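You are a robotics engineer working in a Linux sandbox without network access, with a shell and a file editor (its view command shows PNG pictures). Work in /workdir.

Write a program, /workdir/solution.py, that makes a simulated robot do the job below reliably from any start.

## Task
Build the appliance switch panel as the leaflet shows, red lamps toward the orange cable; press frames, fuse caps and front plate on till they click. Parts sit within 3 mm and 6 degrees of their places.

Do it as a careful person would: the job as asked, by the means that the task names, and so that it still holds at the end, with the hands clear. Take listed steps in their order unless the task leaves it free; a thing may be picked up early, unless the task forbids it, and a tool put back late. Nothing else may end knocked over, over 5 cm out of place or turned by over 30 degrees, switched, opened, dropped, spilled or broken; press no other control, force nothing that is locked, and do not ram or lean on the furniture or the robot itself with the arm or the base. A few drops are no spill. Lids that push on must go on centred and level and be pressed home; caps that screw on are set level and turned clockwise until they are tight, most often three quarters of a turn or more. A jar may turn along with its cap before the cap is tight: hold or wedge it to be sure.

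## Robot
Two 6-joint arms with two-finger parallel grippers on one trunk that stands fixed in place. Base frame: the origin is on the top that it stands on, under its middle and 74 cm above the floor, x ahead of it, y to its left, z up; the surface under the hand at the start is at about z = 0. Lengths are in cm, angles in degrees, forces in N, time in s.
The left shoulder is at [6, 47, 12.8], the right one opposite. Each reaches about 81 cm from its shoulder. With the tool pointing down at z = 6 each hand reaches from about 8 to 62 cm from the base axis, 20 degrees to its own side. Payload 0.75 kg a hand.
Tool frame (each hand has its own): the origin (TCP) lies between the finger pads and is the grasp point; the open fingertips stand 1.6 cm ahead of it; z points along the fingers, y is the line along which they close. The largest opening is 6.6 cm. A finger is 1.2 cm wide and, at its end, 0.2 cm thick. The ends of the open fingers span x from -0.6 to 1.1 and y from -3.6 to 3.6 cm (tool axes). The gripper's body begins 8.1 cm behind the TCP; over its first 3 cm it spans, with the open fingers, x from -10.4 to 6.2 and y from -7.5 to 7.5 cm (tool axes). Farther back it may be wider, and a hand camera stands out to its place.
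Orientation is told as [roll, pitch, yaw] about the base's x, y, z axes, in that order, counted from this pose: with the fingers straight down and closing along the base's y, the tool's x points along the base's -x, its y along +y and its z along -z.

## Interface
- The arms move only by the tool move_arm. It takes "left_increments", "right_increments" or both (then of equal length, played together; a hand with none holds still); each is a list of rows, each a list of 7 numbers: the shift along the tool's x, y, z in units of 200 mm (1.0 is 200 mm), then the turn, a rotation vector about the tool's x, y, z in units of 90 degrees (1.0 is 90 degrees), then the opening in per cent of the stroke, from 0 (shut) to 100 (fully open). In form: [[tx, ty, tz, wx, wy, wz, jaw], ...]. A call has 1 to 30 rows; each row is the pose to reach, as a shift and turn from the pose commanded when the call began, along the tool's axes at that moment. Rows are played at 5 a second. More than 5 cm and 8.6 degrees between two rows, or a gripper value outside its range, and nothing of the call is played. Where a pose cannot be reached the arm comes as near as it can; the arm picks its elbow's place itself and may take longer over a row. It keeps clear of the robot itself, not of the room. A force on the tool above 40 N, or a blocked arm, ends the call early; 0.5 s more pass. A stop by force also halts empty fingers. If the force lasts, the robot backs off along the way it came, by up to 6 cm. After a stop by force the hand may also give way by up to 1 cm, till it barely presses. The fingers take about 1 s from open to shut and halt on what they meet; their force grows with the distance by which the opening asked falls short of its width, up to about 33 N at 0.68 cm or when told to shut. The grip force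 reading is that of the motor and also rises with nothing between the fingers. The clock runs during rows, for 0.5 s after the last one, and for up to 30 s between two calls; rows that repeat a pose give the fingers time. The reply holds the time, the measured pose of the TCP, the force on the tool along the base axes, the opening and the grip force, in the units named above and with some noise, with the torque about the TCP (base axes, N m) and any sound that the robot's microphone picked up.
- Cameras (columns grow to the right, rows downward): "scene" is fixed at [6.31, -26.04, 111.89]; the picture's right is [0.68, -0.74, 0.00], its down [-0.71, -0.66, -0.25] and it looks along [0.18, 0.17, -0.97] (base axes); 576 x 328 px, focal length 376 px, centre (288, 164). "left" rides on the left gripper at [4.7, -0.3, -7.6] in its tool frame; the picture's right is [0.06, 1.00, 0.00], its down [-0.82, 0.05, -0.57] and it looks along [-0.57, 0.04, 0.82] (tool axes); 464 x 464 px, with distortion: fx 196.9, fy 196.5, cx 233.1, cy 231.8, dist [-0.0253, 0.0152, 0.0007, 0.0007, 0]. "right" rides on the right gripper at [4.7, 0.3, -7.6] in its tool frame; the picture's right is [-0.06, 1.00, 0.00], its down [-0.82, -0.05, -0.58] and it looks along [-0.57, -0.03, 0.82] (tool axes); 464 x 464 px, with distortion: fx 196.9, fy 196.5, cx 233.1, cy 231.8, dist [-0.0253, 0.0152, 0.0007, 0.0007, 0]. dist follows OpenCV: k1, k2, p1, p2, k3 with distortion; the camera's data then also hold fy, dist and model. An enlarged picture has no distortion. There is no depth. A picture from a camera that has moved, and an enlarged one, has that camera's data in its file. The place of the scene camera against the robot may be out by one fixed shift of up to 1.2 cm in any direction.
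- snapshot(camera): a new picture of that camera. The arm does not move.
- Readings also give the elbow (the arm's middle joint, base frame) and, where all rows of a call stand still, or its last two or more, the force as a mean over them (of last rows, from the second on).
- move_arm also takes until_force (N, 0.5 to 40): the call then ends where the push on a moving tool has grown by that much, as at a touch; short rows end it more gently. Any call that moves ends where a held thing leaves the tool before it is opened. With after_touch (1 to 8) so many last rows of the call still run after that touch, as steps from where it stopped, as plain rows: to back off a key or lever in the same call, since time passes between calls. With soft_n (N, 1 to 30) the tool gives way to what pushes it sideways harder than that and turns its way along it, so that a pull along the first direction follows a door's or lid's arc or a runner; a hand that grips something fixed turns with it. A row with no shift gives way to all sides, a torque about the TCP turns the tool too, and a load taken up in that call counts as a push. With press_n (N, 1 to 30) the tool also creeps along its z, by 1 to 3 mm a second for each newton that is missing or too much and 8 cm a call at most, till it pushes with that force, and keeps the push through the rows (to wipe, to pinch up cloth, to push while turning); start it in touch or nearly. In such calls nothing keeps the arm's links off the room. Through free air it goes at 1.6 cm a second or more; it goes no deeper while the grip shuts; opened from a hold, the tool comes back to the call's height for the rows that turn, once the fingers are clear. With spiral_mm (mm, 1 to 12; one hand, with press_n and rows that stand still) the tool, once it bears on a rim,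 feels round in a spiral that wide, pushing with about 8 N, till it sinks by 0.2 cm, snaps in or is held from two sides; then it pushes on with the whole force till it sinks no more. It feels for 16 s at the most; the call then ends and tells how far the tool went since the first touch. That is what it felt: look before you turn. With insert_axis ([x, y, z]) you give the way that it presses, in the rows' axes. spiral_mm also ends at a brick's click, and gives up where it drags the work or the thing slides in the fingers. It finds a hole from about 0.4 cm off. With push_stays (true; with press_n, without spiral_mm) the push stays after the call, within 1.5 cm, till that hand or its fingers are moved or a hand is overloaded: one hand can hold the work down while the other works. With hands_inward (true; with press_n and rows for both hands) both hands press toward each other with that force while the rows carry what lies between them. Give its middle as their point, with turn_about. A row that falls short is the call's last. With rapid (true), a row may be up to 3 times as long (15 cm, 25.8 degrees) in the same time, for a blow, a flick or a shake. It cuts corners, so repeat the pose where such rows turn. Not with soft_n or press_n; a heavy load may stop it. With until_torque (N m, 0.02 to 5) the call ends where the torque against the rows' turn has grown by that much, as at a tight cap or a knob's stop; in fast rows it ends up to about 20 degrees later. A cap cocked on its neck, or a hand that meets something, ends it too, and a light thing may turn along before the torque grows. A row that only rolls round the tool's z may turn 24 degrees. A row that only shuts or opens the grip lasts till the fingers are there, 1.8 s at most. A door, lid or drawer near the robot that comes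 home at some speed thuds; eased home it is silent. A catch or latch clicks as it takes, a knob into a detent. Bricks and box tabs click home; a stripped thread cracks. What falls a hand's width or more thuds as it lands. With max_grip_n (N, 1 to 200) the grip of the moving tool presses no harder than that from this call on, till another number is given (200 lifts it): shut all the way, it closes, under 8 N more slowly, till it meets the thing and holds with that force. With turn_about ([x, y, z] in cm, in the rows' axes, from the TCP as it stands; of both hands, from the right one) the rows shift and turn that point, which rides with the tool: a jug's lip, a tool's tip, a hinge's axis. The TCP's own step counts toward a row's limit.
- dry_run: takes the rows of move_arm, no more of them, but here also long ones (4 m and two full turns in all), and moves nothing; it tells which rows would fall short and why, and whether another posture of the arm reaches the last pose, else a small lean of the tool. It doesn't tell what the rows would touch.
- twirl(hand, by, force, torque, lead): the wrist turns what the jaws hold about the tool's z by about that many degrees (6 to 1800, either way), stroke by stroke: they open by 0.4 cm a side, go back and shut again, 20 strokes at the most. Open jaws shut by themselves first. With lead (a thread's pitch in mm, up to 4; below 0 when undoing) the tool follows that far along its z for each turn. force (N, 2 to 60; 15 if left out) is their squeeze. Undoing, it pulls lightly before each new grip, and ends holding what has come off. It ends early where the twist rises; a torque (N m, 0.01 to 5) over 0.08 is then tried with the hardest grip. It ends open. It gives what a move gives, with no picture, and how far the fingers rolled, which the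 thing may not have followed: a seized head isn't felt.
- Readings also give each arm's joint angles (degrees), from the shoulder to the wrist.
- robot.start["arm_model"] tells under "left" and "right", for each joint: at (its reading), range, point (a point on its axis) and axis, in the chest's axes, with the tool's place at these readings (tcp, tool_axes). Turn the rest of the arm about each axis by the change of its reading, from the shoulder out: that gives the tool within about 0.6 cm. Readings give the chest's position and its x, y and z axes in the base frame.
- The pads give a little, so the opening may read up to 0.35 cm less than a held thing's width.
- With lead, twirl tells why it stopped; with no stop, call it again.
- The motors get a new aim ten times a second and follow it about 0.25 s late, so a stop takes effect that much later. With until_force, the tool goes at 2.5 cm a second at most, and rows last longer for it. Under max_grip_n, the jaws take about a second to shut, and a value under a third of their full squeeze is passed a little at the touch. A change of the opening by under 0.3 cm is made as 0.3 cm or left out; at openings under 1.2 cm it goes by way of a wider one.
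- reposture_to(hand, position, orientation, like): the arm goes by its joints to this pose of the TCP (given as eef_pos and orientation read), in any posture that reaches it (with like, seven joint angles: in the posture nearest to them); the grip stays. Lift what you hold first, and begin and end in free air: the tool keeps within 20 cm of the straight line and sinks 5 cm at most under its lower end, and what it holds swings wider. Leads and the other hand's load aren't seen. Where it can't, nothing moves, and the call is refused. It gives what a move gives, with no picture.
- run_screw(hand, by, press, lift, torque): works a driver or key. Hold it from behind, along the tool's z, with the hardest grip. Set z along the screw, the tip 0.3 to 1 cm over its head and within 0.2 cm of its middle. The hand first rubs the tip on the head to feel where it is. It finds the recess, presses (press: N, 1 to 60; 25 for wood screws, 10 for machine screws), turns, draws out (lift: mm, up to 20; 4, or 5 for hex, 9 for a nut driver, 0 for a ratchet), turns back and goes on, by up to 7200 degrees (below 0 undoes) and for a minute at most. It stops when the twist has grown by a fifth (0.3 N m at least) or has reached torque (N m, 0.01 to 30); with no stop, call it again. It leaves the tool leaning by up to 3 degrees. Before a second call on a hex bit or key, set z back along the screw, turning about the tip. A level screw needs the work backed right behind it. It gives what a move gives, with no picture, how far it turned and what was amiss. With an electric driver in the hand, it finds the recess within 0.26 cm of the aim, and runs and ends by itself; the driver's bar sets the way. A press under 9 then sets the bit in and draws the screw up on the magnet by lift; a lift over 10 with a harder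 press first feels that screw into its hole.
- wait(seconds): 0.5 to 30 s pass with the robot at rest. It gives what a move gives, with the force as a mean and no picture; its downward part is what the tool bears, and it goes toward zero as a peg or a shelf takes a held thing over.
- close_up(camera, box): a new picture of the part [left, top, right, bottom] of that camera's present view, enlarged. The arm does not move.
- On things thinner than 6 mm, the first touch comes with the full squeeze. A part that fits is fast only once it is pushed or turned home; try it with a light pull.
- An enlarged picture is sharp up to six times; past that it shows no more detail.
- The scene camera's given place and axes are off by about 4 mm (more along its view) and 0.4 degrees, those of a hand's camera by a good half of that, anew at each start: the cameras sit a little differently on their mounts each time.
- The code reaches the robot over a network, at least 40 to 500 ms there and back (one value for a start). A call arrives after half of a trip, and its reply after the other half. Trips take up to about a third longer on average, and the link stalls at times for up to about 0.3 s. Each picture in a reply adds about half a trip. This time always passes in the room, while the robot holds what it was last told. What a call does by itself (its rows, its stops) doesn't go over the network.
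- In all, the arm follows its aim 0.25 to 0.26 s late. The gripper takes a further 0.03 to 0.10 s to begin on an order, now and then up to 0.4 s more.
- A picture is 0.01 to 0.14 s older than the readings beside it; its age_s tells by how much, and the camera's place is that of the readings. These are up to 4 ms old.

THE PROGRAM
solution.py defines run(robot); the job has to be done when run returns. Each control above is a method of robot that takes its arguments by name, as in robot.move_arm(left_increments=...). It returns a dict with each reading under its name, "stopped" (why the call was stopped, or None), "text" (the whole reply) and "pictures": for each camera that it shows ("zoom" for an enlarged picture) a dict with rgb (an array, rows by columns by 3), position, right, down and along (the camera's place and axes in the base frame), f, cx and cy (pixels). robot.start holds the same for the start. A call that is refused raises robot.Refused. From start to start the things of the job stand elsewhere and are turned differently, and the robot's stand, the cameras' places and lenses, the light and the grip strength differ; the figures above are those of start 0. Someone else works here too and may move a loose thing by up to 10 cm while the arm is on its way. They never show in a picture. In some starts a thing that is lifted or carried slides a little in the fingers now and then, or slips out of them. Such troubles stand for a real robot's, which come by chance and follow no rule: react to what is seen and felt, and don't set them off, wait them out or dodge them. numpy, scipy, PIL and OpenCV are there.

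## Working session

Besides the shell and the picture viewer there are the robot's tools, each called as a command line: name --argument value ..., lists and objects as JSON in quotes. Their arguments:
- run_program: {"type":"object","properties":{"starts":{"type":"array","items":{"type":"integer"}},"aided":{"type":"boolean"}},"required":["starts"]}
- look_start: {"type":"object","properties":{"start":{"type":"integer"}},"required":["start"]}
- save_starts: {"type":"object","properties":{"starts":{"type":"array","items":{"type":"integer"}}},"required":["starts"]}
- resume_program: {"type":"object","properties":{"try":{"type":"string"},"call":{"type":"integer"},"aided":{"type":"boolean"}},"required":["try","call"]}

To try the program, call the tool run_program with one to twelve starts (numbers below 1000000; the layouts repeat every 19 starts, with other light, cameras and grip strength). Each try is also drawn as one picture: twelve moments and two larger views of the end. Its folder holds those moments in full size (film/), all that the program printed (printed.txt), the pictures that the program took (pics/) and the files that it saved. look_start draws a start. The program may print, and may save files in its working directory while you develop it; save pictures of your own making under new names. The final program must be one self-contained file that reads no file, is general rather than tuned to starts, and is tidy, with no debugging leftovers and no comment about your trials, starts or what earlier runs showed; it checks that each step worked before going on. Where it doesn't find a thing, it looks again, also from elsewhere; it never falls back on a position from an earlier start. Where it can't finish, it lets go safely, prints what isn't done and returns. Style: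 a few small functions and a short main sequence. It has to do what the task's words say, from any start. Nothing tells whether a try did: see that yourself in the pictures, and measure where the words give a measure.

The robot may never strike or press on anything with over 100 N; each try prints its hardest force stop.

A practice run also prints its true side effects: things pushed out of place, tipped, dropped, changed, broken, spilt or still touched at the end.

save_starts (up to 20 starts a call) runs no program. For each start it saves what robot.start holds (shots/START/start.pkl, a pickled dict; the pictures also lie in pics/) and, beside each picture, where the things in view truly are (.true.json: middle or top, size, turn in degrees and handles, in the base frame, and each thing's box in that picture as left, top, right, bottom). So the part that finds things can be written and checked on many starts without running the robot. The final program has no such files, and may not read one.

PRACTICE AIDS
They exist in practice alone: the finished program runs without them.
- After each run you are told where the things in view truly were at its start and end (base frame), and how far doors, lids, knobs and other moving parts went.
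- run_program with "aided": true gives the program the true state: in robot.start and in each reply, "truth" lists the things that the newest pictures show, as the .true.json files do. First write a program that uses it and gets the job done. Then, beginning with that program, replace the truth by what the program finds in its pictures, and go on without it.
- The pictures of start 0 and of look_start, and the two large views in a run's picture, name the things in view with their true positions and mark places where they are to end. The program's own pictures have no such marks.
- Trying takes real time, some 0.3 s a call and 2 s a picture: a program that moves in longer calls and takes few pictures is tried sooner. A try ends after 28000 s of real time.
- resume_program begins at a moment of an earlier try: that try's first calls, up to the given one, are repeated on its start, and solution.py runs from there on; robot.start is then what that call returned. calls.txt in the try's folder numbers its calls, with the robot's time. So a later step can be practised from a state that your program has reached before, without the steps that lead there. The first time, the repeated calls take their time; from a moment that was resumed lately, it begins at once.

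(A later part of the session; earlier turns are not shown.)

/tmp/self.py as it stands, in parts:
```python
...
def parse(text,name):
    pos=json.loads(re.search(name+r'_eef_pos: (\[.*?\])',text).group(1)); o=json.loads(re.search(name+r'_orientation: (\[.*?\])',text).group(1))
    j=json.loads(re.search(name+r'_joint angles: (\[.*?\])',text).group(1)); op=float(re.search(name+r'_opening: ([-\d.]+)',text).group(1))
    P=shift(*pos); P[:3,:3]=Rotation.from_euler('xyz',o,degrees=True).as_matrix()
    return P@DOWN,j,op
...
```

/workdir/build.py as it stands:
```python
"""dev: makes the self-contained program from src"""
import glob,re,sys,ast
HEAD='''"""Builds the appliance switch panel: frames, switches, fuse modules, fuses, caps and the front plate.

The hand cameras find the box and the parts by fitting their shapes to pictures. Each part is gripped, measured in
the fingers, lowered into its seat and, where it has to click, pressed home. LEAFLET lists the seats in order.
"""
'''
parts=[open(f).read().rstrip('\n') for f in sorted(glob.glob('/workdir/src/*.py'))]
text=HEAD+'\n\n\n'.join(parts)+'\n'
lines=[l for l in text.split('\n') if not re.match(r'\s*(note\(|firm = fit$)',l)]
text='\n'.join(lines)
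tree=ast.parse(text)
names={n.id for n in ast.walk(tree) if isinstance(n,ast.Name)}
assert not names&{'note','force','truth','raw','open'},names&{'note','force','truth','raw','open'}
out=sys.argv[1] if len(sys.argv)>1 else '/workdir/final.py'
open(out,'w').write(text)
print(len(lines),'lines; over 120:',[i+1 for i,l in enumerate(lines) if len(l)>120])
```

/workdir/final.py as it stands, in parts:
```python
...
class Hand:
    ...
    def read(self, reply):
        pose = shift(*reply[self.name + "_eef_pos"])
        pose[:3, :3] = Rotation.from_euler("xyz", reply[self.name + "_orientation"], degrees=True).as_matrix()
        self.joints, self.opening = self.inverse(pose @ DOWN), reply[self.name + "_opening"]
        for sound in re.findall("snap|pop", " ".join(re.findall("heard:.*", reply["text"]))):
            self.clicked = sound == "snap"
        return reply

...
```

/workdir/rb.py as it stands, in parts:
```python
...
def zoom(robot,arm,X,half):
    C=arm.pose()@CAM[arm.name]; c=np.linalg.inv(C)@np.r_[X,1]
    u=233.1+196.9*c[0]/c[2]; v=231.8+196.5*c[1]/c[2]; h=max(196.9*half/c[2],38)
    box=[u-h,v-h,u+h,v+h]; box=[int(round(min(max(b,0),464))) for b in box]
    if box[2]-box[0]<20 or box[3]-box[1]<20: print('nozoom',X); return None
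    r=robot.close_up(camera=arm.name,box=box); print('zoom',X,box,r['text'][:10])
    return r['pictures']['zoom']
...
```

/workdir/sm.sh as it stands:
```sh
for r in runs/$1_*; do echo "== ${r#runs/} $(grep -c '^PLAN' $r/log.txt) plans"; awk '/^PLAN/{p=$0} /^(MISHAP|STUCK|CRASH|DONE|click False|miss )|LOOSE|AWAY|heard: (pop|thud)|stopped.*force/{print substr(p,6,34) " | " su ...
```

```bash
cd /workdir; cp old/final_068.py solution.py; sh sm.sh 080 | grep -v "AWAY\|LOOSE" | cut -c1-170; python3 clips.py 080 | cut -c1-170
```

```text
== 080_start200 22 plans
plate at x 0, y 0 in the box [ 45. | DONE
== 080_start201 22 plans
blue switch at x 3, y 3.81 in the | MISHAP it is not where it was seen
plate at x 0, y 0 in the box [ 44. | DONE
== 080_start202 22 plans
plate at x 0, y 0 in the box [ 46. | DONE
== 080_start203 21 plans
plate at x 0, y 0 in the box [ 45. | DONE
== 080_start204 20 plans
plate at x 0, y 0 in the box [ 45. | DONE
== 080_start205 20 plans
plate at x 0, y 0 in the box [ 45. | DONE
== 080_start206 22 plans
plate at x 0, y 0 in the box [ 45. | DONE
== 080_start207 25 plans
frame at x 3, y 0 in the box [36.5 | MISHAP it slipped out of the fingers
yellow switch at x 3, y -3.81 in t | MISHAP it slipped out of the fingers
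fuse module at x -3, y -1.27 in th | MISHAP it is not where it was seen
plate at x 0, y 0 in the box [ 45. | DONE
== 080_start208 22 plans
plate at x 0, y 0 in the box [ 44. | DONE
== 080_start209 21 plans
plate at x 0, y 0 in the box [ 46. | DONE
== 080_start210 20 plans
plate at x 0, y 0 in the box [ 45. | DONE
== 080_start211 23 plans
plate at x 0, y 0 in the box [ 45. | DONE
200 3.81 right 0 | down 0.04,0.01,F1 P18:-0.11/0.02F22* T
200 1.27 right 0 | down 0.08,0.07,F1 P6:0.00/0.00F11* T
200 -1.27 right 0 | down 0.14,0.00,F1 P15:-0.07/0.05F22* T
200 -3.81 right 0 | down 0.08,0.07,F0 P21:-0.13/0.05F23* T
201 3.81 right 0 | down 0.07,0.12,F1 P15:-0.10/0.01F17* T
201 1.27 right 0 | down 0.05,0.11,F-1 P12:-0.10/0.02F15* T
201 -1.27 right 0 | down 0.10,0.01,F12 P18:-0.12/0.07F22* T
201 -3.81 right 0 | down 0.09,0.08,F2 P18:-0.11/0.02F22* T
202 3.81 right -12 | down 0.13,0.07,F3 P18:-0.11/0.04F24* T
202 1.27 right -12 | down 0.01,0.04,F-0 P18:-0.11/0.06F23* T
202 -1.27 right -6 | down 0.06,0.00,F2 P15:-0.13/0.05F20* T
202 -3.81 right -6 | down 0.09,0.03,F1 P9:-0.11/0.05F13* T
203 3.81 right -12 | down 0.16,0.07,F2 P15:-0.12/0.07F17* T
203 1.27 right -12 | down 0.02,0.06,F2 P12:-0.11/0.05F14* T
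203 -1.27 right -6 | down 0.05,0.04,F2 P18:-0.16/0.05F20* T
203 -3.81 right -6 | down 0.02,0.15,F0 P15:-0.07/0.01F18* T
204 3.81 right -12 | down 0.06,0.28,F6 | down 0.04,0.11,F2 P9:-0.14/0.04F17* T
204 1.27 right -12 | down 0.08,0.03,F2 P9:-0.11/0.06F12* T
204 -1.27 right -6 | down 0.02,0.13,F2 P6:0.00/0.00F12* T
204 -3.81 right -6 | down 0.04,0.13,F4 P9:-0.12/0.04F15* T
205 3.81 left -12 | down 0.09,0.16,F12 P12:-0.12/0.08F16* T
205 1.27 right -18 | down 0.04,0.11,F1 P12:-0.11/0.02F17* T
205 -1.27 right -12 | down 0.15,0.08,F2 P12:-0.11/0.06F13* T
205 -3.81 right -12 | down 0.08,0.08,F1 P15:-0.09/0.04F18* T
206 3.81 right -12 | down 0.08,0.08,F0 P12:-0.13/0.03F15* T
206 1.27 right -12 | down 0.09,0.08,F-1 P12:-0.10/0.02F20* T
206 -1.27 right -6 | down 0.05,0.09,F3 P18:-0.14/0.02F21* T
206 -3.81 right -6 | down 0.08,0.02,F3 P12:-0.12/0.04F15* T
207 3.81 right 0 | down 0.09,0.11,F3 P15:-0.11/0.04F18* T
207 1.27 right 0 | down 0.05,0.04,F0 P9:-0.11/0.07F15* T
207 -1.27 right 0 | down 0.03,0.01,F1 P18:-0.13/0.04F20* T
207 -3.81 right 0 | down 0.07,0.03,F-0 P9:-0.10/0.05F12* T
208 3.81 right 0 | down 0.04,0.19,F-1 P15:-0.17/0.02F22* T
208 1.27 right 0 | down 0.01,0.09,F12 P9:-0.08/0.05F16* T
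208 -1.27 right 0 | down 0.09,0.10,F2 P9:-0.08/0.06F12* T
208 -3.81 right 0 | down 0.12,0.07,F1 P15:-0.11/0.03F19* T
209 3.81 right 0 | down 0.04,0.08,F5 P12:-0.15/0.03F16* T
209 1.27 right 0 | down 0.11,0.07,F3 P15:-0.04/0.01F20* T
209 -1.27 right 0 | down 0.04,0.08,F2 P15:-0.12/0.05F21* T
209 -3.81 right 0 | down 0.04,0.05,F2 P18:-0.10/0.04F21* T
210 3.81 right -12 | down 0.12,0.07,F2 P18:-0.14/0.06F17* T
210 1.27 right -6 | down 0.08,0.08,F3 P18:-0.12/0.05F25* T
210 -1.27 right -6 | down 0.03,0.14,F0 P12:-0.13/0.01F19* T
210 -3.81 right 0 | down 0.02,0.11,F2 P9:-0.12/0.02F10* T
211 3.81 right -12 | down 0.15,0.32,F3 | down 0.09,0.11,F4 P15:-0.14/0.03F19* T
211 1.27 right -12 | down 0.01,0.05,F2 P15:-0.12/0.03F20* T
211 -1.27 right -6 | down 0.07,0.06,F2 P18:-0.15/0.02F23* T
211 -3.81 right -6 | down 0.04,0.02,F2 P18:-0.11/0.02F21* T
```

```bash
cd /workdir; python3 build.py && cp final.py solution.py && cp final.py old/final_081.py && rm -rf old/src_081 && cp -r src old/src_081; python3 -m pyflakes solution.py 2>&1 | head; python3 -c "import ast;ast.parse(open('solution.py').read())"; grep -n "note(\|truth\|open(\|pickle\|/workdir\|TODO\|debug" solution.py; diff old/final_068.py solution.py
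```

```text
1647 lines; over 120: []
python3.13: No module named pyflakes
584a585,590
>     def leaning(self, point, yaw, least=0.0):
>         """Downward poses at a point that lean over toward the shoulder more and more, which lengthens the reach."""
>         x, y, _ = np.subtract(point, self.shoulder)
>         return [shift(*point) @ turn(*np.array([y, -x, 0]) * over / np.hypot(x, y)) @ turn(z=yaw) @ DOWN
>                 for over in np.arange(least, 60, 4)]
> 
587,589c593,594
<         x, y, _ = np.subtract(point, self.shoulder)
<         poses = [shift(*point) @ turn(*np.array([y, -x, 0]) * over / np.hypot(x, y)) @ turn(z=yaw) @ DOWN @
<                  shift(z=-distance) @ turn(y=5) @ shift(*-self.mount[:3, 3]) for over in np.arange(lean, 60, 4)]
---
>         poses = [pose @ shift(z=-distance) @ turn(y=5) @ shift(*-self.mount[:3, 3])
>                  for pose in self.leaning(point, yaw, lean)]
1399,1400c1404,1405
<     """Lowers a cap over its fuse, anew while it catches on the holder's rim, and presses it down before it is let
<     go: a cap that is left or forced on the rim may spring off."""
---
>     """Lowers a cap over its fuse, anew while it catches on the holder's rim, and presses it till it clicks before
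>     it is let go: a cap that is left loose or forced on the rim may spring off."""
1405c1410
<             hand.press(load.pose[:3, 3], 15)
---
>             hand.press(load.pose[:3, 3], 27)
1425,1426c1430,1433
<     home, away = (Fit([picture], part.kind.shape, pose, others, spread, reach)
<                   for spread, reach in (((.1, .1, .1, 1.5, 1.5, 1.5), 0.2), ((.6, .6, .8, 6, 6, 6), 1.5)))
---
>     home = Fit([picture], part.kind.shape, pose, others, (.1, .1, .1, 1.5, 1.5, 1.5), 0.2)
>     starts, lean = ([pose, part.kind.nearest(part.pose, pose)], 2.5) if part.kind.name == "plate" else ([pose], 6)
>     away = max((Fit([picture], part.kind.shape, start, others, (.6, .6, .8, 6, 6, 6), 1.5) for start in starts),
>                key=lambda fit: fit.share)
1430c1437
<     return fit.share, norm(off[:2]) < 0.35 and off[2] < 0.5 and norm(off[3:5]) < 6
---
>     return fit.share, norm(off[:2]) < 0.35 and off[2] < 0.5 and norm(off[3:5]) < lean
1460,1466c1467,1468
< def install(world, hand, seat, target):
<     """Carries the held part to its seat, puts it in, and presses it home if it has to click."""
<     part, grip, hand.clicked = hand.load.part, hand.load.grip, False
<     hand.travel(hand.load.tool_for(world.box.pose @ target, seat.entry + 1.2))
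<     {"plate": cover, "cap": clip}.get(seat.kind.name, enter)(world, hand, seat, target)
<     let_go(hand, 0.3 if seat.drop > 1 else 0.7)
<     hand.renew_aim()
---
> def secure(world, hand, seat, part, move):
>     """Checks that a part lies in its seat, and presses it home if it has to click."""
1471c1473
<         if not lies_in(world, hand, part, target):
---
>         if not lies_in(world, hand, part, move.target):
1475c1477
<         press_home(hand, seat, world.box.pose @ target, grip)
---
>         press_home(hand, seat, world.box.pose @ move.target, move.grip)
1478c1480,1538
<     part.pose, part.seated = world.box.pose @ target, True
---
>     part.pose, part.seated = world.box.pose @ move.target, True
> 
> 
> def install(world, hand, seat, move):
>     """Carries the held part to its seat, puts it in and secures it."""
>     part, hand.clicked = hand.load.part, False
>     hand.travel(hand.load.tool_for(world.box.pose @ move.target, seat.entry + 1.2))
>     {"plate": cover, "cap": clip}.get(seat.kind.name, enter)(world, hand, seat, move.target)
>     let_go(hand, 0.3 if seat.drop > 1 else 0.7)
>     hand.renew_aim()
>     secure(world, hand, seat, part, move)
> 
> 
> def askew(world, part):
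>     """Whether a part is the plate and lies on the panel, near enough to its seat to be pushed there."""
>     off = untwist(inv(world.box.pose) @ part.kind.nearest(part.pose, world.box.pose))
>     return part.kind.name == "plate" and norm(off[:2]) < 2 and norm(off[3:]) < 20
> 
> 
> def overhang(world, plate, yaw):
>     """A point on the edge of the plate that faces a side of the box, and how far it stands out. The point is so
>     far off the edge's middle that a push on it also turns the plate straight."""
>     side, pose = world.box.pose @ turn(z=yaw), plate.kind.nearest(plate.pose, world.box.pose) @ turn(z=yaw)
>     off = untwist(inv(side) @ pose)
>     point = apply(pose, (7.3, np.clip(-0.4 * off[5] / max(off[0], 0.05), -6, 6), 1.3))
>     return point, apply(inv(side), point)[0] - 7.3
> 
> 
> def shove(world, plate):
>     """Pushes the edge of the plate that stands out most back to its place, with the shut fingers."""
>     yaw = max((0, 90, 180, 270), key=lambda yaw: overhang(world, plate, yaw)[1])
>     point, facing = overhang(world, plate, yaw)[0], heading(world.box.pose) + yaw
>     hand, outward = world.use(world.nearest_hand(point)), turn(z=facing)[:3, 0]
>     poses = [pose @ shift(*-TIP) for skew in (0, -40, 40) for pose in hand.leaning(point, facing + skew)[:6]]
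>     tool = next((pose for pose in poses if hand.room(shift(*2 * outward + (0, 0, 4)) @ pose) > 2), poses[0])
>     hand.jaw = 0
>     hand.travel(shift(*1.5 * outward + (0, 0, 4)) @ tool)
>     locate(world, hand, plate, np.eye(4))
>     edge, out = overhang(world, plate, yaw)
>     if out < 0.04 or not askew(world, plate):
>         return
>     depth = np.clip(edge[2] - world.box.pose[2, 3] - 0.25, 0.3, 0.9)
>     tool = shift(*edge - point - (0, 0, depth)) @ tool
>     dots = apply(tool, np.concatenate([np.linspace(*ends, 60) for half in fingers(0) for ends in half.edges])) - edge
>     touch = shift(*-outward * (dots[dots[:, 2] < 0] @ outward).min()) @ tool
>     hand.settle(shift(*0.8 * outward) @ touch)
>     hand.settle(shift(*-out * outward) @ touch, within=0.05, tries=3)
>     hand.go(hand.line(shift(*0.8 * outward + (0, 0, 3)) @ touch))
>     plate.pose = shift(*-out * outward) @ plate.pose
> 
> 
> def straighten(world, seat, plate):
>     """Gives a plate that lies askew a push, and secures it if it has dropped into its seat."""
>     shove(world, plate)
>     for move in Planner(world, plate).insertions(seat)[:1]:
>         hand = world.use(move.hand)
>         hand.clicked = False
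>         hand.travel(hand.viewpoint(plate.middle, 20))
>         secure(world, hand, seat, plate, move)
1511a1572,1575
>     for part in filter(seat.fits, world.parts):
>         if askew(world, part):
>             straighten(world, seat, part)
>             return part.seated
1521c1585
<             install(world, hand, seat, move.target)
---
>             install(world, hand, seat, move)
```

run_program --starts '[212,213,214,215,216,217,218,219,220,221,222,223]'

```text
start 212: the program ran to its end; ended at 1134 s after 791 calls; force stops 0; side effects: none; picture: runs/081_start212/film.png
truly, at the start (base frame, cm): fridge switch module middle [20.2, 12.9, 3.1], turned 158.0 degrees; fuse module middle [34.3, -14.0, 3.3], turned -86.0 degrees; cartridge fuse middle [23.0, -15.1, 2.5], turned -90.0 degrees; hood switch module middle [20.5, 28.4, 3.1], turned 91.0 degrees; fuse module middle [36.2, -19.6, 3.3], turned -113.0 degrees; cartridge fuse middle [23.0, -22.3, 2.5], turned -90.0 degrees; washer switch module middle [13.7, 6.0, 1.9], turned -71.0 degrees; fuse module middle [31.1, -40.3, 3.3], turned 50.0 degrees; cartridge fuse middle [23.0, -18.7, 2.5], turned -90.0 degrees; hob switch module middle [24.7, 19.0, 3.1], turned 82.0 degrees; fuse module middle [32.3, -30.2, 3.3], turned 15.0 degrees; cartridge fuse middle [23.0, -25.9, 2.5], turned -90.0 degrees; grid frame middle [45.5, 22.0, 2.3], turned -90.0 degrees; grid frame middle [36.7, 22.0, 2.3], turned -90.0 degrees; fuse cap middle [27.7, -14.0, 2.1], turned -90.0 degrees; fuse cap middle [27.7, -19.2, 2.1], turned -90.0 degrees
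truly, at the end (base frame, cm): fridge switch module middle [36.6, 4.8, 6.9], turned -90.0 degrees; fuse module middle [30.5, 4.9, 7.1], turned -90.0 degrees; hood switch module middle [36.5, 2.3, 6.9], turned -90.0 degrees; fuse module middle [30.5, 2.2, 7.1], turned 90.0 degrees; washer switch module middle [36.5, -0.2, 6.9], turned -91.0 degrees; fuse module middle [30.4, -2.8, 7.1], turned 90.0 degrees; hob switch module middle [36.4, -2.8, 6.9], turned -90.0 degrees; fuse module middle [30.4, -0.3, 7.1], turned 90.0 degrees; grid frame middle [30.5, 1.0, 6.9], turned -90.0 degrees; grid frame middle [36.5, 1.0, 6.9], turned 90.0 degrees; fuse cap middle [30.5, 4.9, 9.6], turned 167.0 degrees; fuse cap middle [30.5, 2.2, 9.6], turned 29.0 degrees; fuse cap middle [30.4, -0.3, 9.6], turned 42.0 degrees; fuse cap middle [30.4, -2.8, 9.6], turned 45.0 degrees; front plate middle [33.5, 1.0, 7.2], turned -90.0 degrees
The panel is built.

start 213: the program ran to its end; ended at 1197 s after 841 calls; force stops 0; side effects: none; picture: runs/081_start213/film.png
truly, at the start (base frame, cm): fridge switch module middle [17.2, 25.3, 2.4], turned -63.0 degrees; fuse module middle [34.3, -9.0, 3.3], turned -86.0 degrees; cartridge fuse middle [23.0, -10.1, 2.5], turned -90.0 degrees; hood switch module middle [15.5, 11.8, 1.2], turned -156.0 degrees; fuse module middle [35.7, -14.8, 3.3], turned -116.0 degrees; cartridge fuse middle [23.0, -17.3, 2.5], turned -90.0 degrees; washer switch module middle [16.3, -6.5, 1.9], turned -62.0 degrees; fuse module middle [32.2, -24.0, 3.3], turned 170.0 degrees; cartridge fuse middle [23.0, -13.7, 2.5], turned -90.0 degrees; hob switch module middle [20.1, 33.7, 3.1], turned -86.0 degrees; fuse module middle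 [32.5, -34.4, 3.3], turned 145.0 degrees; cartridge fuse middle [23.0, -20.9, 2.5], turned -90.0 degrees; grid frame middle [45.5, 27.0, 2.3], turned -90.0 degrees; grid frame middle [36.7, 27.0, 2.3], turned -90.0 degrees; fuse cap middle [27.7, -9.0, 2.1], turned -90.0 degrees; fuse cap middle [27.7, -14.2, 2.1], turned -90.0 degrees
truly, at the end (base frame, cm): fridge switch module middle [36.3, 10.1, 6.9], turned -88.0 degrees; fuse module middle [30.3, 10.0, 7.1], turned -89.0 degrees; cartridge fuse middle [30.3, 10.0, 8.8], turned -4.0 degrees; hood switch module middle [36.4, 7.6, 6.9], turned -89.0 degrees; fuse module middle [30.3, 7.4, 7.1], turned 91.0 degrees; washer switch module middle [36.4, 5.0, 6.9], turned -89.0 degrees; fuse module middle [30.4, 4.9, 7.1], turned 91.0 degrees; cartridge fuse middle [30.4, 4.9, 8.8], turned 166.0 degrees; hob switch module middle [36.4, 2.5, 6.9], turned -89.0 degrees; fuse module middle [30.4, 2.4, 7.1], turned 92.0 degrees; grid frame middle [30.4, 6.2, 6.9], turned -89.0 degrees; grid frame middle [36.4, 6.3, 6.9], turned 91.0 degrees; fuse cap middle [30.3, 10.0, 9.6], turned 17.0 degrees; fuse cap middle [30.3, 7.4, 9.6], turned 16.0 degrees; fuse cap middle [30.4, 4.9, 9.6], turned 166.0 degrees; fuse cap middle [30.4, 2.4, 9.6], turned 175.0 degrees
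The panel is built.

start 214: the program ran to its end; ended at 1068 s after 706 calls; force stops 0; side effects: none; picture: runs/081_start214/film.png
truly, at the start (base frame, cm): fridge switch module middle [16.0, 13.1, 1.9], turned -25.0 degrees; fuse module middle [34.3, -9.0, 3.3], turned -86.0 degrees; cartridge fuse middle [23.0, -10.1, 2.5], turned -90.0 degrees; hood switch module middle [15.5, 25.3, 1.9], turned -58.0 degrees; fuse module middle [33.9, -14.6, 3.3], turned -89.0 degrees; cartridge fuse middle [23.0, -17.3, 2.5], turned -90.0 degrees; washer switch module middle [20.8, 16.6, 3.1], turned 178.0 degrees; fuse module middle [34.3, -20.2, 3.3], turned -92.0 degrees; cartridge fuse middle [23.0, -13.7, 2.5], turned -90.0 degrees; hob switch module middle [23.1, 31.4, 3.1], turned -1.0 degrees; fuse module middle [32.1, -29.7, 3.3], turned -2.0 degrees; cartridge fuse middle [23.0, -20.9, 2.5], turned -90.0 degrees; grid frame middle [45.5, 27.0, 2.3], turned -90.0 degrees; grid frame middle [36.7, 27.0, 2.3], turned -90.0 degrees; fuse cap middle [27.0, -7.3, 2.1], turned -127.0 degrees; fuse cap middle [27.7, -14.2, 2.1], turned -90.0 degrees
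truly, at the end (base frame, cm): fridge switch module middle [36.4, 10.0, 6.9], turned -89.0 degrees; fuse module middle [30.4, 9.9, 7.1], turned -89.0 degrees; hood switch module middle [36.5, 7.5, 6.9], turned -89.0 degrees; fuse module middle [30.4, 7.3, 7.1], turned 90.0 degrees; washer switch module middle [36.5, 4.9, 6.9], turned -89.0 degrees; fuse module middle [30.5, 4.9, 7.1], turned 90.0 degrees; hob switch module middle [36.5, 2.4, 6.9], turned -89.0 degrees; fuse module middle [30.5, 2.3, 7.1], turned -89.0 degrees; grid frame middle [30.5, 6.1, 6.9], turned -89.0 degrees; grid frame middle [36.5, 6.2, 6.9], turned -89.0 degrees; fuse cap middle [30.4, 9.9, 9.6], turned 162.0 degrees; fuse cap middle [30.4, 7.3, 9.6], turned 15.0 degrees; fuse cap middle [30.5, 4.9, 9.6], turned 166.0 degrees; fuse cap middle [30.5, 2.3, 9.6], turned 164.0 degrees; front plate middle [33.5, 6.2, 7.2], turned -89.0 degrees; switch box middle [34.5, 6.2, 4.3], turned -89.0 degrees
The panel is built.

start 215: the program ran to its end; ended at 1152 s after 735 calls; force stops 0; side effects: none; picture: runs/081_start215/film.png
truly, at the start (base frame, cm): fridge switch module middle [15.0, 14.2, 1.9], turned 4.0 degrees; fuse module middle [34.3, -9.0, 3.3], turned -86.0 degrees; cartridge fuse middle [23.0, -10.1, 2.5], turned -90.0 degrees; hood switch module middle [26.8, 42.8, 3.1], turned -141.0 degrees; fuse module middle [33.9, -14.6, 3.3], turned -89.0 degrees; cartridge fuse middle [23.0, -17.3, 2.5], turned -90.0 degrees; washer switch module middle [17.4, 26.5, 2.4], turned 106.0 degrees; fuse module middle [34.3, -20.2, 3.3], turned -92.0 degrees; cartridge fuse middle [23.0, -13.7, 2.5], turned -90.0 degrees; hob switch module middle [15.7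, 7.9, 1.2], turned 150.0 degrees; fuse module middle [33.5, -29.8, 3.3], turned 62.0 degrees; cartridge fuse middle [23.0, -20.9, 2.5], turned -90.0 degrees; grid frame middle [45.5, 27.0, 2.3], turned -90.0 degrees; grid frame middle [36.7, 27.0, 2.3], turned -90.0 degrees; fuse cap middle [27.7, -9.0, 2.1], turned -90.0 degrees; fuse cap middle [27.7, -14.2, 2.1], turned -90.0 degrees
truly, at the end (base frame, cm): fridge switch module middle [36.5, 9.9, 6.9], turned -91.0 degrees; fuse module middle [30.5, 9.9, 7.1], turned -90.0 degrees; hood switch module middle [36.5, 7.3, 6.9], turned -90.0 degrees; fuse module middle [30.5, 7.3, 7.1], turned 90.0 degrees; washer switch module middle [36.5, 4.8, 6.9], turned -90.0 degrees; fuse module middle [30.5, 4.7, 7.1], turned 90.0 degrees; hob switch module middle [36.4, 2.2, 6.9], turned -90.0 degrees; fuse module middle [30.5, 2.2, 7.1], turned -90.0 degrees; grid frame middle [30.5, 6.0, 6.9], turned 90.0 degrees; grid frame middle [36.5, 6.0, 6.9], turned -91.0 degrees; fuse cap middle [30.5, 9.9, 9.6], turned -15.0 degrees; fuse cap middle [30.5, 7.3, 9.6], turned 18.0 degrees; fuse cap middle [30.5, 4.7, 9.6], turned 29.0 degrees; fuse cap middle [30.5, 2.2, 9.6], turned 45.0 degrees; front plate middle [33.5, 6.0, 7.2], turned -91.0 degrees; switch box middle [34.5, 6.0, 4.3], turned -90.0 degrees
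The panel is built.

start 216: the program ran to its end; ended at 1207 s after 722 calls; force stops 0; side effects: none; picture: runs/081_start216/film.png
truly, at the start (base frame, cm): fridge switch module middle [13.3, 6.5, 1.9], turned 13.0 degrees; fuse module middle [32.3, -35.7, 3.3], turned -103.0 degrees; cartridge fuse middle [23.0, -15.1, 2.5], turned -90.0 degrees; hood switch module middle [15.3, 20.1, 1.9], turned -98.0 degrees; fuse module middle [35.2, -15.5, 3.3], turned 142.0 degrees; cartridge fuse middle [23.0, -22.3, 2.5], turned -90.0 degrees; washer switch module middle [22.0, 17.9, 3.1], turned -65.0 degrees; fuse module middle [34.3, -25.2, 3.3], turned -92.0 degrees; cartridge fuse middle [23.0, -18.7, 2.5], turned -90.0 degrees; hob switch module middle [21.3, 28.8, 3.1], turned -122.0 degrees; fuse module middle [33.9, -30.8, 3.3], turned -95.0 degrees; cartridge fuse middle [23.0, -25.9, 2.5], turned -90.0 degrees; grid frame middle [45.5, 22.0, 2.3], turned -90.0 degrees; grid frame middle [36.7, 22.0, 2.3], turned -90.0 degrees; fuse cap middle [27.7, -14.0, 2.1], turned -90.0 degrees; fuse cap middle [27.7, -19.2, 2.1], turned -90.0 degrees
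truly, at the end (base frame, cm): fridge switch module middle [36.5, 4.8, 6.9], turned -90.0 degrees; fuse module middle [30.5, -2.9, 7.1], turned -90.0 degrees; cartridge fuse middle [30.5, 4.7, 8.8], turned 17.0 degrees; hood switch module middle [36.5, 2.3, 6.9], turned -90.0 degrees; fuse module middle [30.5, 4.7, 7.1], turned 90.0 degrees; washer switch module middle [36.6, -0.3, 6.9], turned -90.0 degrees; fuse module middle [30.5, 2.2, 7.1], turned 90.0 degrees; cartridge fuse middle [30.4, -0.4, 8.8], turned 22.0 degrees; hob switch module middle [36.6, -2.8, 6.9], turned -90.0 degrees; fuse module middle [30.5, -0.3, 7.1], turned 90.0 degrees; grid frame middle [30.5, 1.0, 6.9], turned -90.0 degrees; grid frame middle [36.5, 1.0, 6.9], turned 90.0 degrees; fuse cap middle [30.5, 4.7, 9.6], turned 165.0 degrees; fuse cap middle [30.5, 2.2, 9.6], turned 31.0 degrees; fuse cap middle [30.5, -0.3, 9.6], turned 45.0 degrees; fuse cap middle [30.5, -2.9, 9.6], turned 58.0 degrees
The panel is built.

start 217: the program ran to its end; ended at 1084 s after 732 calls; force stops 0; side effects: none; picture: runs/081_start217/film.png
truly, at the start (base frame, cm): fridge switch module middle [26.6, 30.4, 3.1], turned -80.0 degrees; fuse module middle [33.5, -18.5, 3.3], turned -149.0 degrees; cartridge fuse middle [23.0, -15.1, 2.5], turned -90.0 degrees; hood switch module middle [19.9, 11.5, 3.1], turned -60.0 degrees; fuse module middle [31.2, -36.6, 3.3], turned 115.0 degrees; cartridge fuse middle [23.0, -22.3, 2.5], turned -90.0 degrees; washer switch module middle [16.5, 26.8, 1.2], turned 167.0 degrees; fuse module middle [34.3, -25.2, 3.3], turned -92.0 degrees; cartridge fuse middle [23.0, -18.7, 2.5], turned -90.0 degrees; hob switch module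 middle [19.7, 1.0, 3.1], turned 58.0 degrees; fuse module middle [33.9, -30.8, 3.3], turned -95.0 degrees; cartridge fuse middle [23.0, -25.9, 2.5], turned -90.0 degrees; grid frame middle [45.5, 22.0, 2.3], turned -90.0 degrees; grid frame middle [36.7, 22.0, 2.3], turned -90.0 degrees; fuse cap middle [27.7, -14.0, 2.1], turned -90.0 degrees; fuse cap middle [27.7, -19.2, 2.1], turned -90.0 degrees
truly, at the end (base frame, cm): fridge switch module middle [36.5, 4.8, 6.9], turned -90.0 degrees; fuse module middle [30.5, 4.8, 7.1], turned 90.0 degrees; hood switch module middle [36.5, 2.3, 6.9], turned -90.0 degrees; fuse module middle [30.5, -2.8, 7.1], turned 90.0 degrees; washer switch module middle [36.5, -0.3, 6.9], turned -90.0 degrees; fuse module middle [30.5, 2.2, 7.1], turned 90.0 degrees; hob switch module middle [36.5, -2.8, 6.9], turned -90.0 degrees; fuse module middle [30.5, -0.3, 7.1], turned -90.0 degrees; grid frame middle [30.5, 1.0, 6.9], turned -90.0 degrees; grid frame middle [36.5, 1.0, 6.9], turned 90.0 degrees; fuse cap middle [30.5, 4.8, 9.6], turned 168.0 degrees; fuse cap middle [30.5, 2.2, 9.6], turned 168.0 degrees; fuse cap middle [30.5, -0.3, 9.6], turned 165.0 degrees; fuse cap middle [30.5, -2.8, 9.6], turned 45.0 degrees; front plate middle [33.5, 1.0, 7.2], turned -90.0 degrees
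The panel is built.

start 218: the program ran to its end; ended at 990 s after 728 calls; force stops 0; side effects: none; picture: runs/081_start218/film.png
truly, at the start (base frame, cm): fridge switch module middle [17.3, -3.1, 1.9], turned 14.0 degrees; fuse module middle [34.3, -14.0, 3.3], turned -86.0 degrees; hood switch module middle [23.7, 18.0, 3.1], turned -81.0 degrees; fuse module middle [33.9, -19.6, 3.3], turned -89.0 degrees; washer switch module middle [13.5, 16.8, 1.9], turned -19.0 degrees; fuse module middle [33.4, -25.6, 3.3], turned 113.0 degrees; hob switch module middle [22.2, 22.4, 3.1], turned 93.0 degrees; fuse module middle [31.1, -32.5, 3.3], turned 0.0 degrees; grid frame middle [45.5, 22.0, 2.3], turned -90.0 degrees; grid frame middle [36.7, 22.0, 2.3], turned -90.0 degrees; fuse cap middle [27.7, -14.0, 2.1], turned -90.0 degrees; fuse cap middle [27.7, -19.2, 2.1], turned -90.0 degrees; fuse cap middle [27.7, -24.4, 2.1], turned -90.0 degrees; fuse cap middle [27.7, -29.6, 2.1], turned -90.0 degrees; front plate middle [45.5, -32.5, 3.9], turned -90.0 degrees; switch box middle [34.5, 1.0, 4.3], turned -90.0 degrees
truly, at the end (base frame, cm): fridge switch module middle [36.9, 4.4, 6.9], turned -91.0 degrees; fuse module middle [30.8, 4.4, 7.1], turned -90.0 degrees; hood switch module middle [36.9, 1.9, 6.9], turned -90.0 degrees; fuse module middle [30.8, 1.8, 7.1], turned 89.0 degrees; washer switch module middle [36.8, -0.7, 6.9], turned -90.0 degrees; fuse module middle [30.8, -0.7, 7.1], turned -90.0 degrees; hob switch module middle [36.9, -3.2, 6.9], turned -90.0 degrees; fuse module middle [30.9, -3.3, 7.1], turned 90.0 degrees; grid frame middle [30.9, 0.6, 6.9], turned -90.0 degrees; grid frame middle [36.9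, 0.6, 6.9], turned 89.0 degrees; fuse cap middle [30.8, 4.4, 9.6], turned 164.0 degrees; fuse cap middle [30.8, 1.8, 9.6], turned 167.0 degrees; fuse cap middle [30.8, -0.7, 9.6], turned 41.0 degrees; fuse cap middle [30.9, -3.3, 9.6], turned -180.0 degrees; front plate middle [33.9, 0.6, 7.2], turned -89.0 degrees
The panel is built.

start 219: the program ran to its end; ended at 1052 s after 741 calls; force stops 0; side effects: none; picture: runs/081_start219/film.png
truly, at the start (base frame, cm): fridge switch module middle [29.2, 33.8, 3.1], turned -165.0 degrees; fuse module middle [42.1, -31.2, 3.3], turned -42.0 degrees; cartridge fuse middle [23.0, -25.1, 2.5], turned -90.0 degrees; hood switch module middle [21.4, 20.2, 3.1], turned 83.0 degrees; fuse module middle [35.1, -30.9, 3.3], turned -99.0 degrees; cartridge fuse middle [23.0, -32.3, 2.5], turned -90.0 degrees; washer switch module middle [14.5, -14.9, 1.9], turned -13.0 degrees; fuse module middle [33.9, -23.4, 3.3], turned -177.0 degrees; cartridge fuse middle [23.0, -28.7, 2.5], turned -90.0 degrees; hob switch module middle [15.7, 30.0, 1.2], turned 148.0 degrees; fuse module middle [34.5, -38.1, 3.3], turned 9.0 degrees; cartridge fuse middle [23.0, -35.9, 2.5], turned -90.0 degrees; grid frame middle [45.5, 12.0, 2.3], turned -90.0 degrees; grid frame middle [36.7, 12.0, 2.3], turned -90.0 degrees; fuse cap middle [27.7, -24.0, 2.1], turned -90.0 degrees; fuse cap middle [27.7, -29.2, 2.1], turned -90.0 degrees
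truly, at the end (base frame, cm): fridge switch module middle [36.6, -5.3, 6.9], turned -89.0 degrees; fuse module middle [30.7, -10.4, 7.1], turned 91.0 degrees; hood switch module middle [36.6, -7.8, 6.9], turned -90.0 degrees; fuse module middle [30.7, -7.9, 7.1], turned -89.0 degrees; washer switch module middle [36.7, -10.4, 6.9], turned -89.0 degrees; fuse module middle [30.6, -5.3, 7.1], turned -89.0 degrees; hob switch module middle [36.7, -12.9, 6.9], turned -89.0 degrees; fuse module middle [30.7, -13.0, 7.1], turned 91.0 degrees; grid frame middle [30.6, -9.2, 6.9], turned -89.0 degrees; grid frame middle [36.6, -9.1, 6.9], turned -89.0 degrees; fuse cap middle [30.6, -5.3, 9.6], turned 30.0 degrees; fuse cap middle [30.7, -7.9, 9.6], turned 140.0 degrees; fuse cap middle [30.7, -10.4, 9.6], turned 170.0 degrees; front plate middle [33.6, -9.1, 7.2], turned 91.0 degrees; switch box middle [34.6, -9.1, 4.3], turned -89.0 degrees; switch kit board middle [35.5, -9.0, 2.1], turned -90.0 degrees
The panel is built.

start 220: the program ran to its end; ended at 1013 s after 701 calls; force stops 0; side effects: none; picture: runs/081_start220/film.png
truly, at the start (base frame, cm): fridge switch module middle [15.7, 0.4, 1.9], turned -18.0 degrees; fuse module middle [34.3, -24.0, 3.3], turned -86.0 degrees; cartridge fuse middle [23.0, -25.1, 2.5], turned -90.0 degrees; hood switch module middle [26.5, 9.1, 3.1], turned -130.0 degrees; fuse module middle [43.7, -31.4, 3.3], turned -117.0 degrees; cartridge fuse middle [23.0, -32.3, 2.5], turned -90.0 degrees; washer switch module middle [16.1, 11.9, 1.9], turned 166.0 degrees; fuse module middle [30.5, -49.9, 3.3], turned 69.0 degrees; cartridge fuse middle [23.0, -28.7, 2.5], turned -90.0 degrees;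 hob switch module middle [17.6, 27.2, 2.4], turned 84.0 degrees; fuse module middle [34.1, -43.0, 3.3], turned -95.0 degrees; cartridge fuse middle [23.0, -35.9, 2.5], turned -90.0 degrees; grid frame middle [45.5, 12.0, 2.3], turned -90.0 degrees; grid frame middle [36.7, 12.0, 2.3], turned -90.0 degrees; fuse cap middle [27.7, -24.0, 2.1], turned -90.0 degrees; fuse cap middle [27.7, -29.2, 2.1], turned -90.0 degrees
truly, at the end (base frame, cm): fridge switch module middle [36.8, -5.4, 6.9], turned -89.0 degrees; fuse module middle [30.8, -5.6, 7.1], turned -89.0 degrees; hood switch module middle [36.8, -8.0, 6.9], turned -89.0 degrees; fuse module middle [30.8, -8.1, 7.1], turned -89.0 degrees; washer switch module middle [36.9, -10.5, 6.9], turned -89.0 degrees; fuse module middle [31.0, -13.2, 7.1], turned 91.0 degrees; hob switch module middle [37.0, -13.1, 6.9], turned -89.0 degrees; fuse module middle [30.9, -10.7, 7.1], turned 91.0 degrees; grid frame middle [30.9, -9.4, 6.9], turned -89.0 degrees; fuse cap middle [30.8, -5.6, 9.6], turned 142.0 degrees; fuse cap middle [30.8, -8.1, 9.6], turned 111.0 degrees; fuse cap middle [30.9, -10.7, 9.6], turned 48.0 degrees; fuse cap middle [31.0, -13.2, 9.6], turned 15.0 degrees; front plate middle [33.9, -9.3, 7.2], turned 91.0 degrees; switch box middle [34.9, -9.3, 4.3], turned -89.0 degrees; switch kit board middle [35.5, -9.0, 2.1], turned -90.0 degrees
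The panel is built.

start 221: the program ran to its end; ended at 1243 s after 766 calls; force stops 0; side effects: none; picture: runs/081_start221/film.png
truly, at the start (base frame, cm): fridge switch module middle [22.8, 40.1, 3.1], turned -1.0 degrees; fuse module middle [32.5, -14.2, 3.3], turned 32.0 degrees; cartridge fuse middle [23.0, -15.1, 2.5], turned -90.0 degrees; hood switch module middle [28.0, 40.0, 3.1], turned 11.0 degrees; fuse module middle [33.9, -19.6, 3.3], turned -89.0 degrees; cartridge fuse middle [23.0, -22.3, 2.5], turned -90.0 degrees; washer switch module middle [16.0, 17.0, 2.3], turned -96.0 degrees; fuse module middle [30.3, -38.1, 3.3], turned 21.0 degrees; cartridge fuse middle [23.0, -18.7, 2.5], turned -90.0 degrees; hob switch module middle [17.2, 30.4, 2.4], turned -73.0 degrees; fuse module middle [33.8, -24.3, 3.3], turned -69.0 degrees; cartridge fuse middle [23.0, -25.9, 2.5], turned -90.0 degrees; grid frame middle [45.5, 22.0, 2.3], turned -90.0 degrees; grid frame middle [36.7, 22.0, 2.3], turned -90.0 degrees; fuse cap middle [27.7, -14.0, 2.1], turned -90.0 degrees; fuse cap middle [27.7, -19.2, 2.1], turned -90.0 degrees
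truly, at the end (base frame, cm): fridge switch module middle [36.7, 4.4, 6.9], turned -89.0 degrees; fuse module middle [30.7, 4.3, 7.1], turned -90.0 degrees; hood switch module middle [36.7, 1.8, 6.9], turned -89.0 degrees; fuse module middle [30.7, 1.8, 7.1], turned 90.0 degrees; washer switch module middle [36.8, -0.7, 6.9], turned -89.0 degrees; fuse module middle [30.8, -3.3, 7.1], turned 90.0 degrees; hob switch module middle [36.7, -3.3, 6.9], turned -90.0 degrees; fuse module middle [30.8, -0.8, 7.1], turned 90.0 degrees; grid frame middle [30.7, 0.5, 6.9], turned -90.0 degrees; grid frame middle [36.7, 0.6, 6.9], turned 90.0 degrees; fuse cap middle [30.7, 4.3, 9.6], turned 173.0 degrees; fuse cap middle [30.7, 1.8, 9.6], turned 42.0 degrees; fuse cap middle [30.8, -0.8, 9.6], turned 94.0 degrees; fuse cap middle [30.8, -3.3, 9.6], turned -118.0 degrees; front plate middle [33.7, 0.5, 7.2], turned -90.0 degrees
The panel is built.

start 222: the program ran to its end; ended at 976 s after 716 calls; force stops 0; side effects: none; picture: runs/081_start222/film.png
truly, at the start (base frame, cm): fridge switch module middle [20.0, 32.7, 3.1], turned -72.0 degrees; fuse module middle [34.3, -14.0, 3.3], turned -86.0 degrees; cartridge fuse middle [23.0, -15.1, 2.5], turned -90.0 degrees; hood switch module middle [23.7, 24.7, 3.1], turned -94.0 degrees; fuse module middle [33.9, -19.6, 3.3], turned -89.0 degrees; cartridge fuse middle [23.0, -22.3, 2.5], turned -90.0 degrees; washer switch module middle [13.1, -3.6, 1.9], turned -15.0 degrees; fuse module middle [34.3, -25.2, 3.3], turned -92.0 degrees; cartridge fuse middle [23.0, -18.7, 2.5], turned -90.0 degrees; hob switch module middle [16.8, 17.9, 2.3], turned -100.0 degrees; fuse module middle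 [31.8, -34.5, 3.3], turned -160.0 degrees; cartridge fuse middle [23.0, -25.9, 2.5], turned -90.0 degrees; grid frame middle [45.5, 22.0, 2.3], turned -90.0 degrees; grid frame middle [36.7, 22.0, 2.3], turned -90.0 degrees; fuse cap middle [27.7, -14.0, 2.1], turned -90.0 degrees; fuse cap middle [27.7, -19.2, 2.1], turned -90.0 degrees
truly, at the end (base frame, cm): fridge switch module middle [36.6, 4.9, 6.9], turned -90.0 degrees; fuse module middle [30.6, 4.8, 7.1], turned 90.0 degrees; hood switch module middle [36.6, 2.3, 6.9], turned -90.0 degrees; fuse module middle [30.6, 2.3, 7.1], turned 90.0 degrees; washer switch module middle [36.6, -0.1, 6.9], turned -90.0 degrees; fuse module middle [30.5, -0.2, 7.1], turned 90.0 degrees; hob switch module middle [36.6, -2.7, 6.9], turned -90.0 degrees; fuse module middle [30.5, -2.8, 7.1], turned -90.0 degrees; grid frame middle [30.6, 1.1, 6.9], turned -90.0 degrees; grid frame middle [36.6, 1.1, 6.9], turned 90.0 degrees; fuse cap middle [30.6, 4.8, 9.6], turned 167.0 degrees; fuse cap middle [30.6, 2.3, 9.6], turned 23.0 degrees; fuse cap middle [30.5, -0.2, 9.6], turned 45.0 degrees; fuse cap middle [30.5, -2.8, 9.6], turned 54.0 degrees; front plate middle [33.6, 1.1, 7.2], turned 90.0 degrees
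The panel is built.

start 223: the program ran to its end; ended at 1003 s after 673 calls; force stops 0; side effects: none; picture: runs/081_start223/film.png
truly, at the start (base frame, cm): fridge switch module middle [16.0, 22.9, 1.9], turned 111.0 degrees; fuse module middle [34.3, -14.0, 3.3], turned -86.0 degrees; cartridge fuse middle [23.0, -15.1, 2.5], turned -90.0 degrees; hood switch module middle [23.2, 33.0, 3.1], turned -159.0 degrees; fuse module middle [33.9, -19.6, 3.3], turned -89.0 degrees; cartridge fuse middle [23.0, -22.3, 2.5], turned -90.0 degrees; washer switch module middle [28.3, 24.5, 3.1], turned 154.0 degrees; fuse module middle [34.3, -25.2, 3.3], turned -92.0 degrees; cartridge fuse middle [23.0, -18.7, 2.5], turned -90.0 degrees; hob switch module middle [16.2, 7.8, 1.9], turned 101.0 degrees; fuse module middle [49.0, -22.1, 3.3], turned -82.0 degrees; cartridge fuse middle [23.0, -25.9, 2.5], turned -90.0 degrees; grid frame middle [45.5, 22.0, 2.3], turned -90.0 degrees; grid frame middle [36.7, 22.0, 2.3], turned -90.0 degrees; fuse cap middle [26.2, -12.2, 2.1], turned 2.0 degrees; fuse cap middle [27.7, -19.2, 2.1], turned -90.0 degrees
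truly, at the end (base frame, cm): fridge switch module middle [36.6, 4.9, 6.9], turned -90.0 degrees; fuse module middle [30.6, 5.0, 7.1], turned 90.0 degrees; hood switch module middle [36.5, 2.4, 6.9], turned -90.0 degrees; fuse module middle [30.5, 2.3, 7.1], turned 90.0 degrees; washer switch module middle [36.6, -0.2, 6.9], turned -90.0 degrees; fuse module middle [30.5, -0.2, 7.1], turned -90.0 degrees; hob switch module middle [36.6, -2.7, 6.9], turned -90.0 degrees; fuse module middle [30.6, -2.7, 7.1], turned -90.0 degrees; grid frame middle [30.6, 1.1, 6.9], turned -90.0 degrees; grid frame middle [36.6, 1.1, 6.9], turned 90.0 degrees; fuse cap middle [30.6, 5.0, 9.6], turned 109.0 degrees; fuse cap middle [30.5, 2.3, 9.6], turned 30.0 degrees; fuse cap middle [30.5, -0.2, 9.6], turned 43.0 degrees; front plate middle [33.6, 1.1, 7.2], turned 90.0 degrees
The panel is built.
```

```bash
cd /workdir; cat > /tmp/last.py <<'EOF'
import cv2,glob,numpy as np,sys
ims=[]
for d in sorted(glob.glob('runs/081_*')):
    f=sorted(glob.glob(d+'/pics/*zoom.png'),key=lambda x:int(x.split('/')[-1].split('_')[0]))
    im=cv2.resize(cv2.imread(f[-1]),(390,390),interpolation=cv2.INTER_AREA); cv2.putText(im,d[-3:],(2,22),0,.8,(0,255,255),2); ims.append(im)
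cv2.imwrite('pics/last.png',np.vstack([np.hstack(ims[k:k+4]) for k in range(0,12,4)]))
EOF
python3 /tmp/last.py; cat /tmp/fz.py
```

```text
import cv2,glob,numpy as np,sys,json
rows=[]
for run in sorted(glob.glob(f'runs/{sys.argv[1]}_*')):
    # close views aimed at the fuse row, from the end back: the fuses' own checks are those before the first cap is fetched
    fs=sorted(glob.glob(run+'/pics/*zoom.png'),key=lambda f:int(f.split('/')[-1].split('_')[0])); hits=[]
    for f in fs:
        j=json.load(open(f[:-4]+'.json')); h,w=cv2.imread(f).shape[:2] if not hits else (h,w)
        r=np.array(j['along'])+np.array(j['right'])*(w/2-j['cx'])/j['f']+np.array(j['down'])*(h/2-j['cy'])/j['f']; p=np.array(j['position'])
        at=p+r*(2.5-p[2])/r[2]; hits.append((at,np.linalg.norm(at-p),j['f']))
    rack=[i for i,(a,d,f) in enumerate(hits) if abs(a[0]-23)<2.2 and a[1]<-7 and d<19 and i>len(hits)*.5 and hits[i][2]>1000]
    groups=[i for i in rack if i+1 not in rack]
    tiles=[]
    for i in groups:
        nxt=next((k for k in range(i+1,len(hits)) if 20<hits[k][0][0]<29.5 and hits[k][1]<19 and hits[k][2]>1000 and abs(hits[k][0][1]-hits[i+2][0][1])>7),None)
        if nxt and nxt>i+3: tiles.append(cv2.resize(cv2.imread(fs[nxt-1]),(105,105),interpolation=cv2.INTER_AREA))
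    n=len(tiles); tiles=(tiles+[np.zeros((105,105,3),np.uint8)]*4)[:4]; im=np.hstack(tiles+[np.full((105,8,3),255,np.uint8)])
    cv2.putText(im,run[-3:]+('' if n==4 else f' n={n}'),(2,14),0,.5,(0,255,255),2); rows.append(im)
cv2.imwrite('pics/m.png',np.vstack([np.hstack(rows[k:k+3]) for k in range(0,len(rows),3)]))
```

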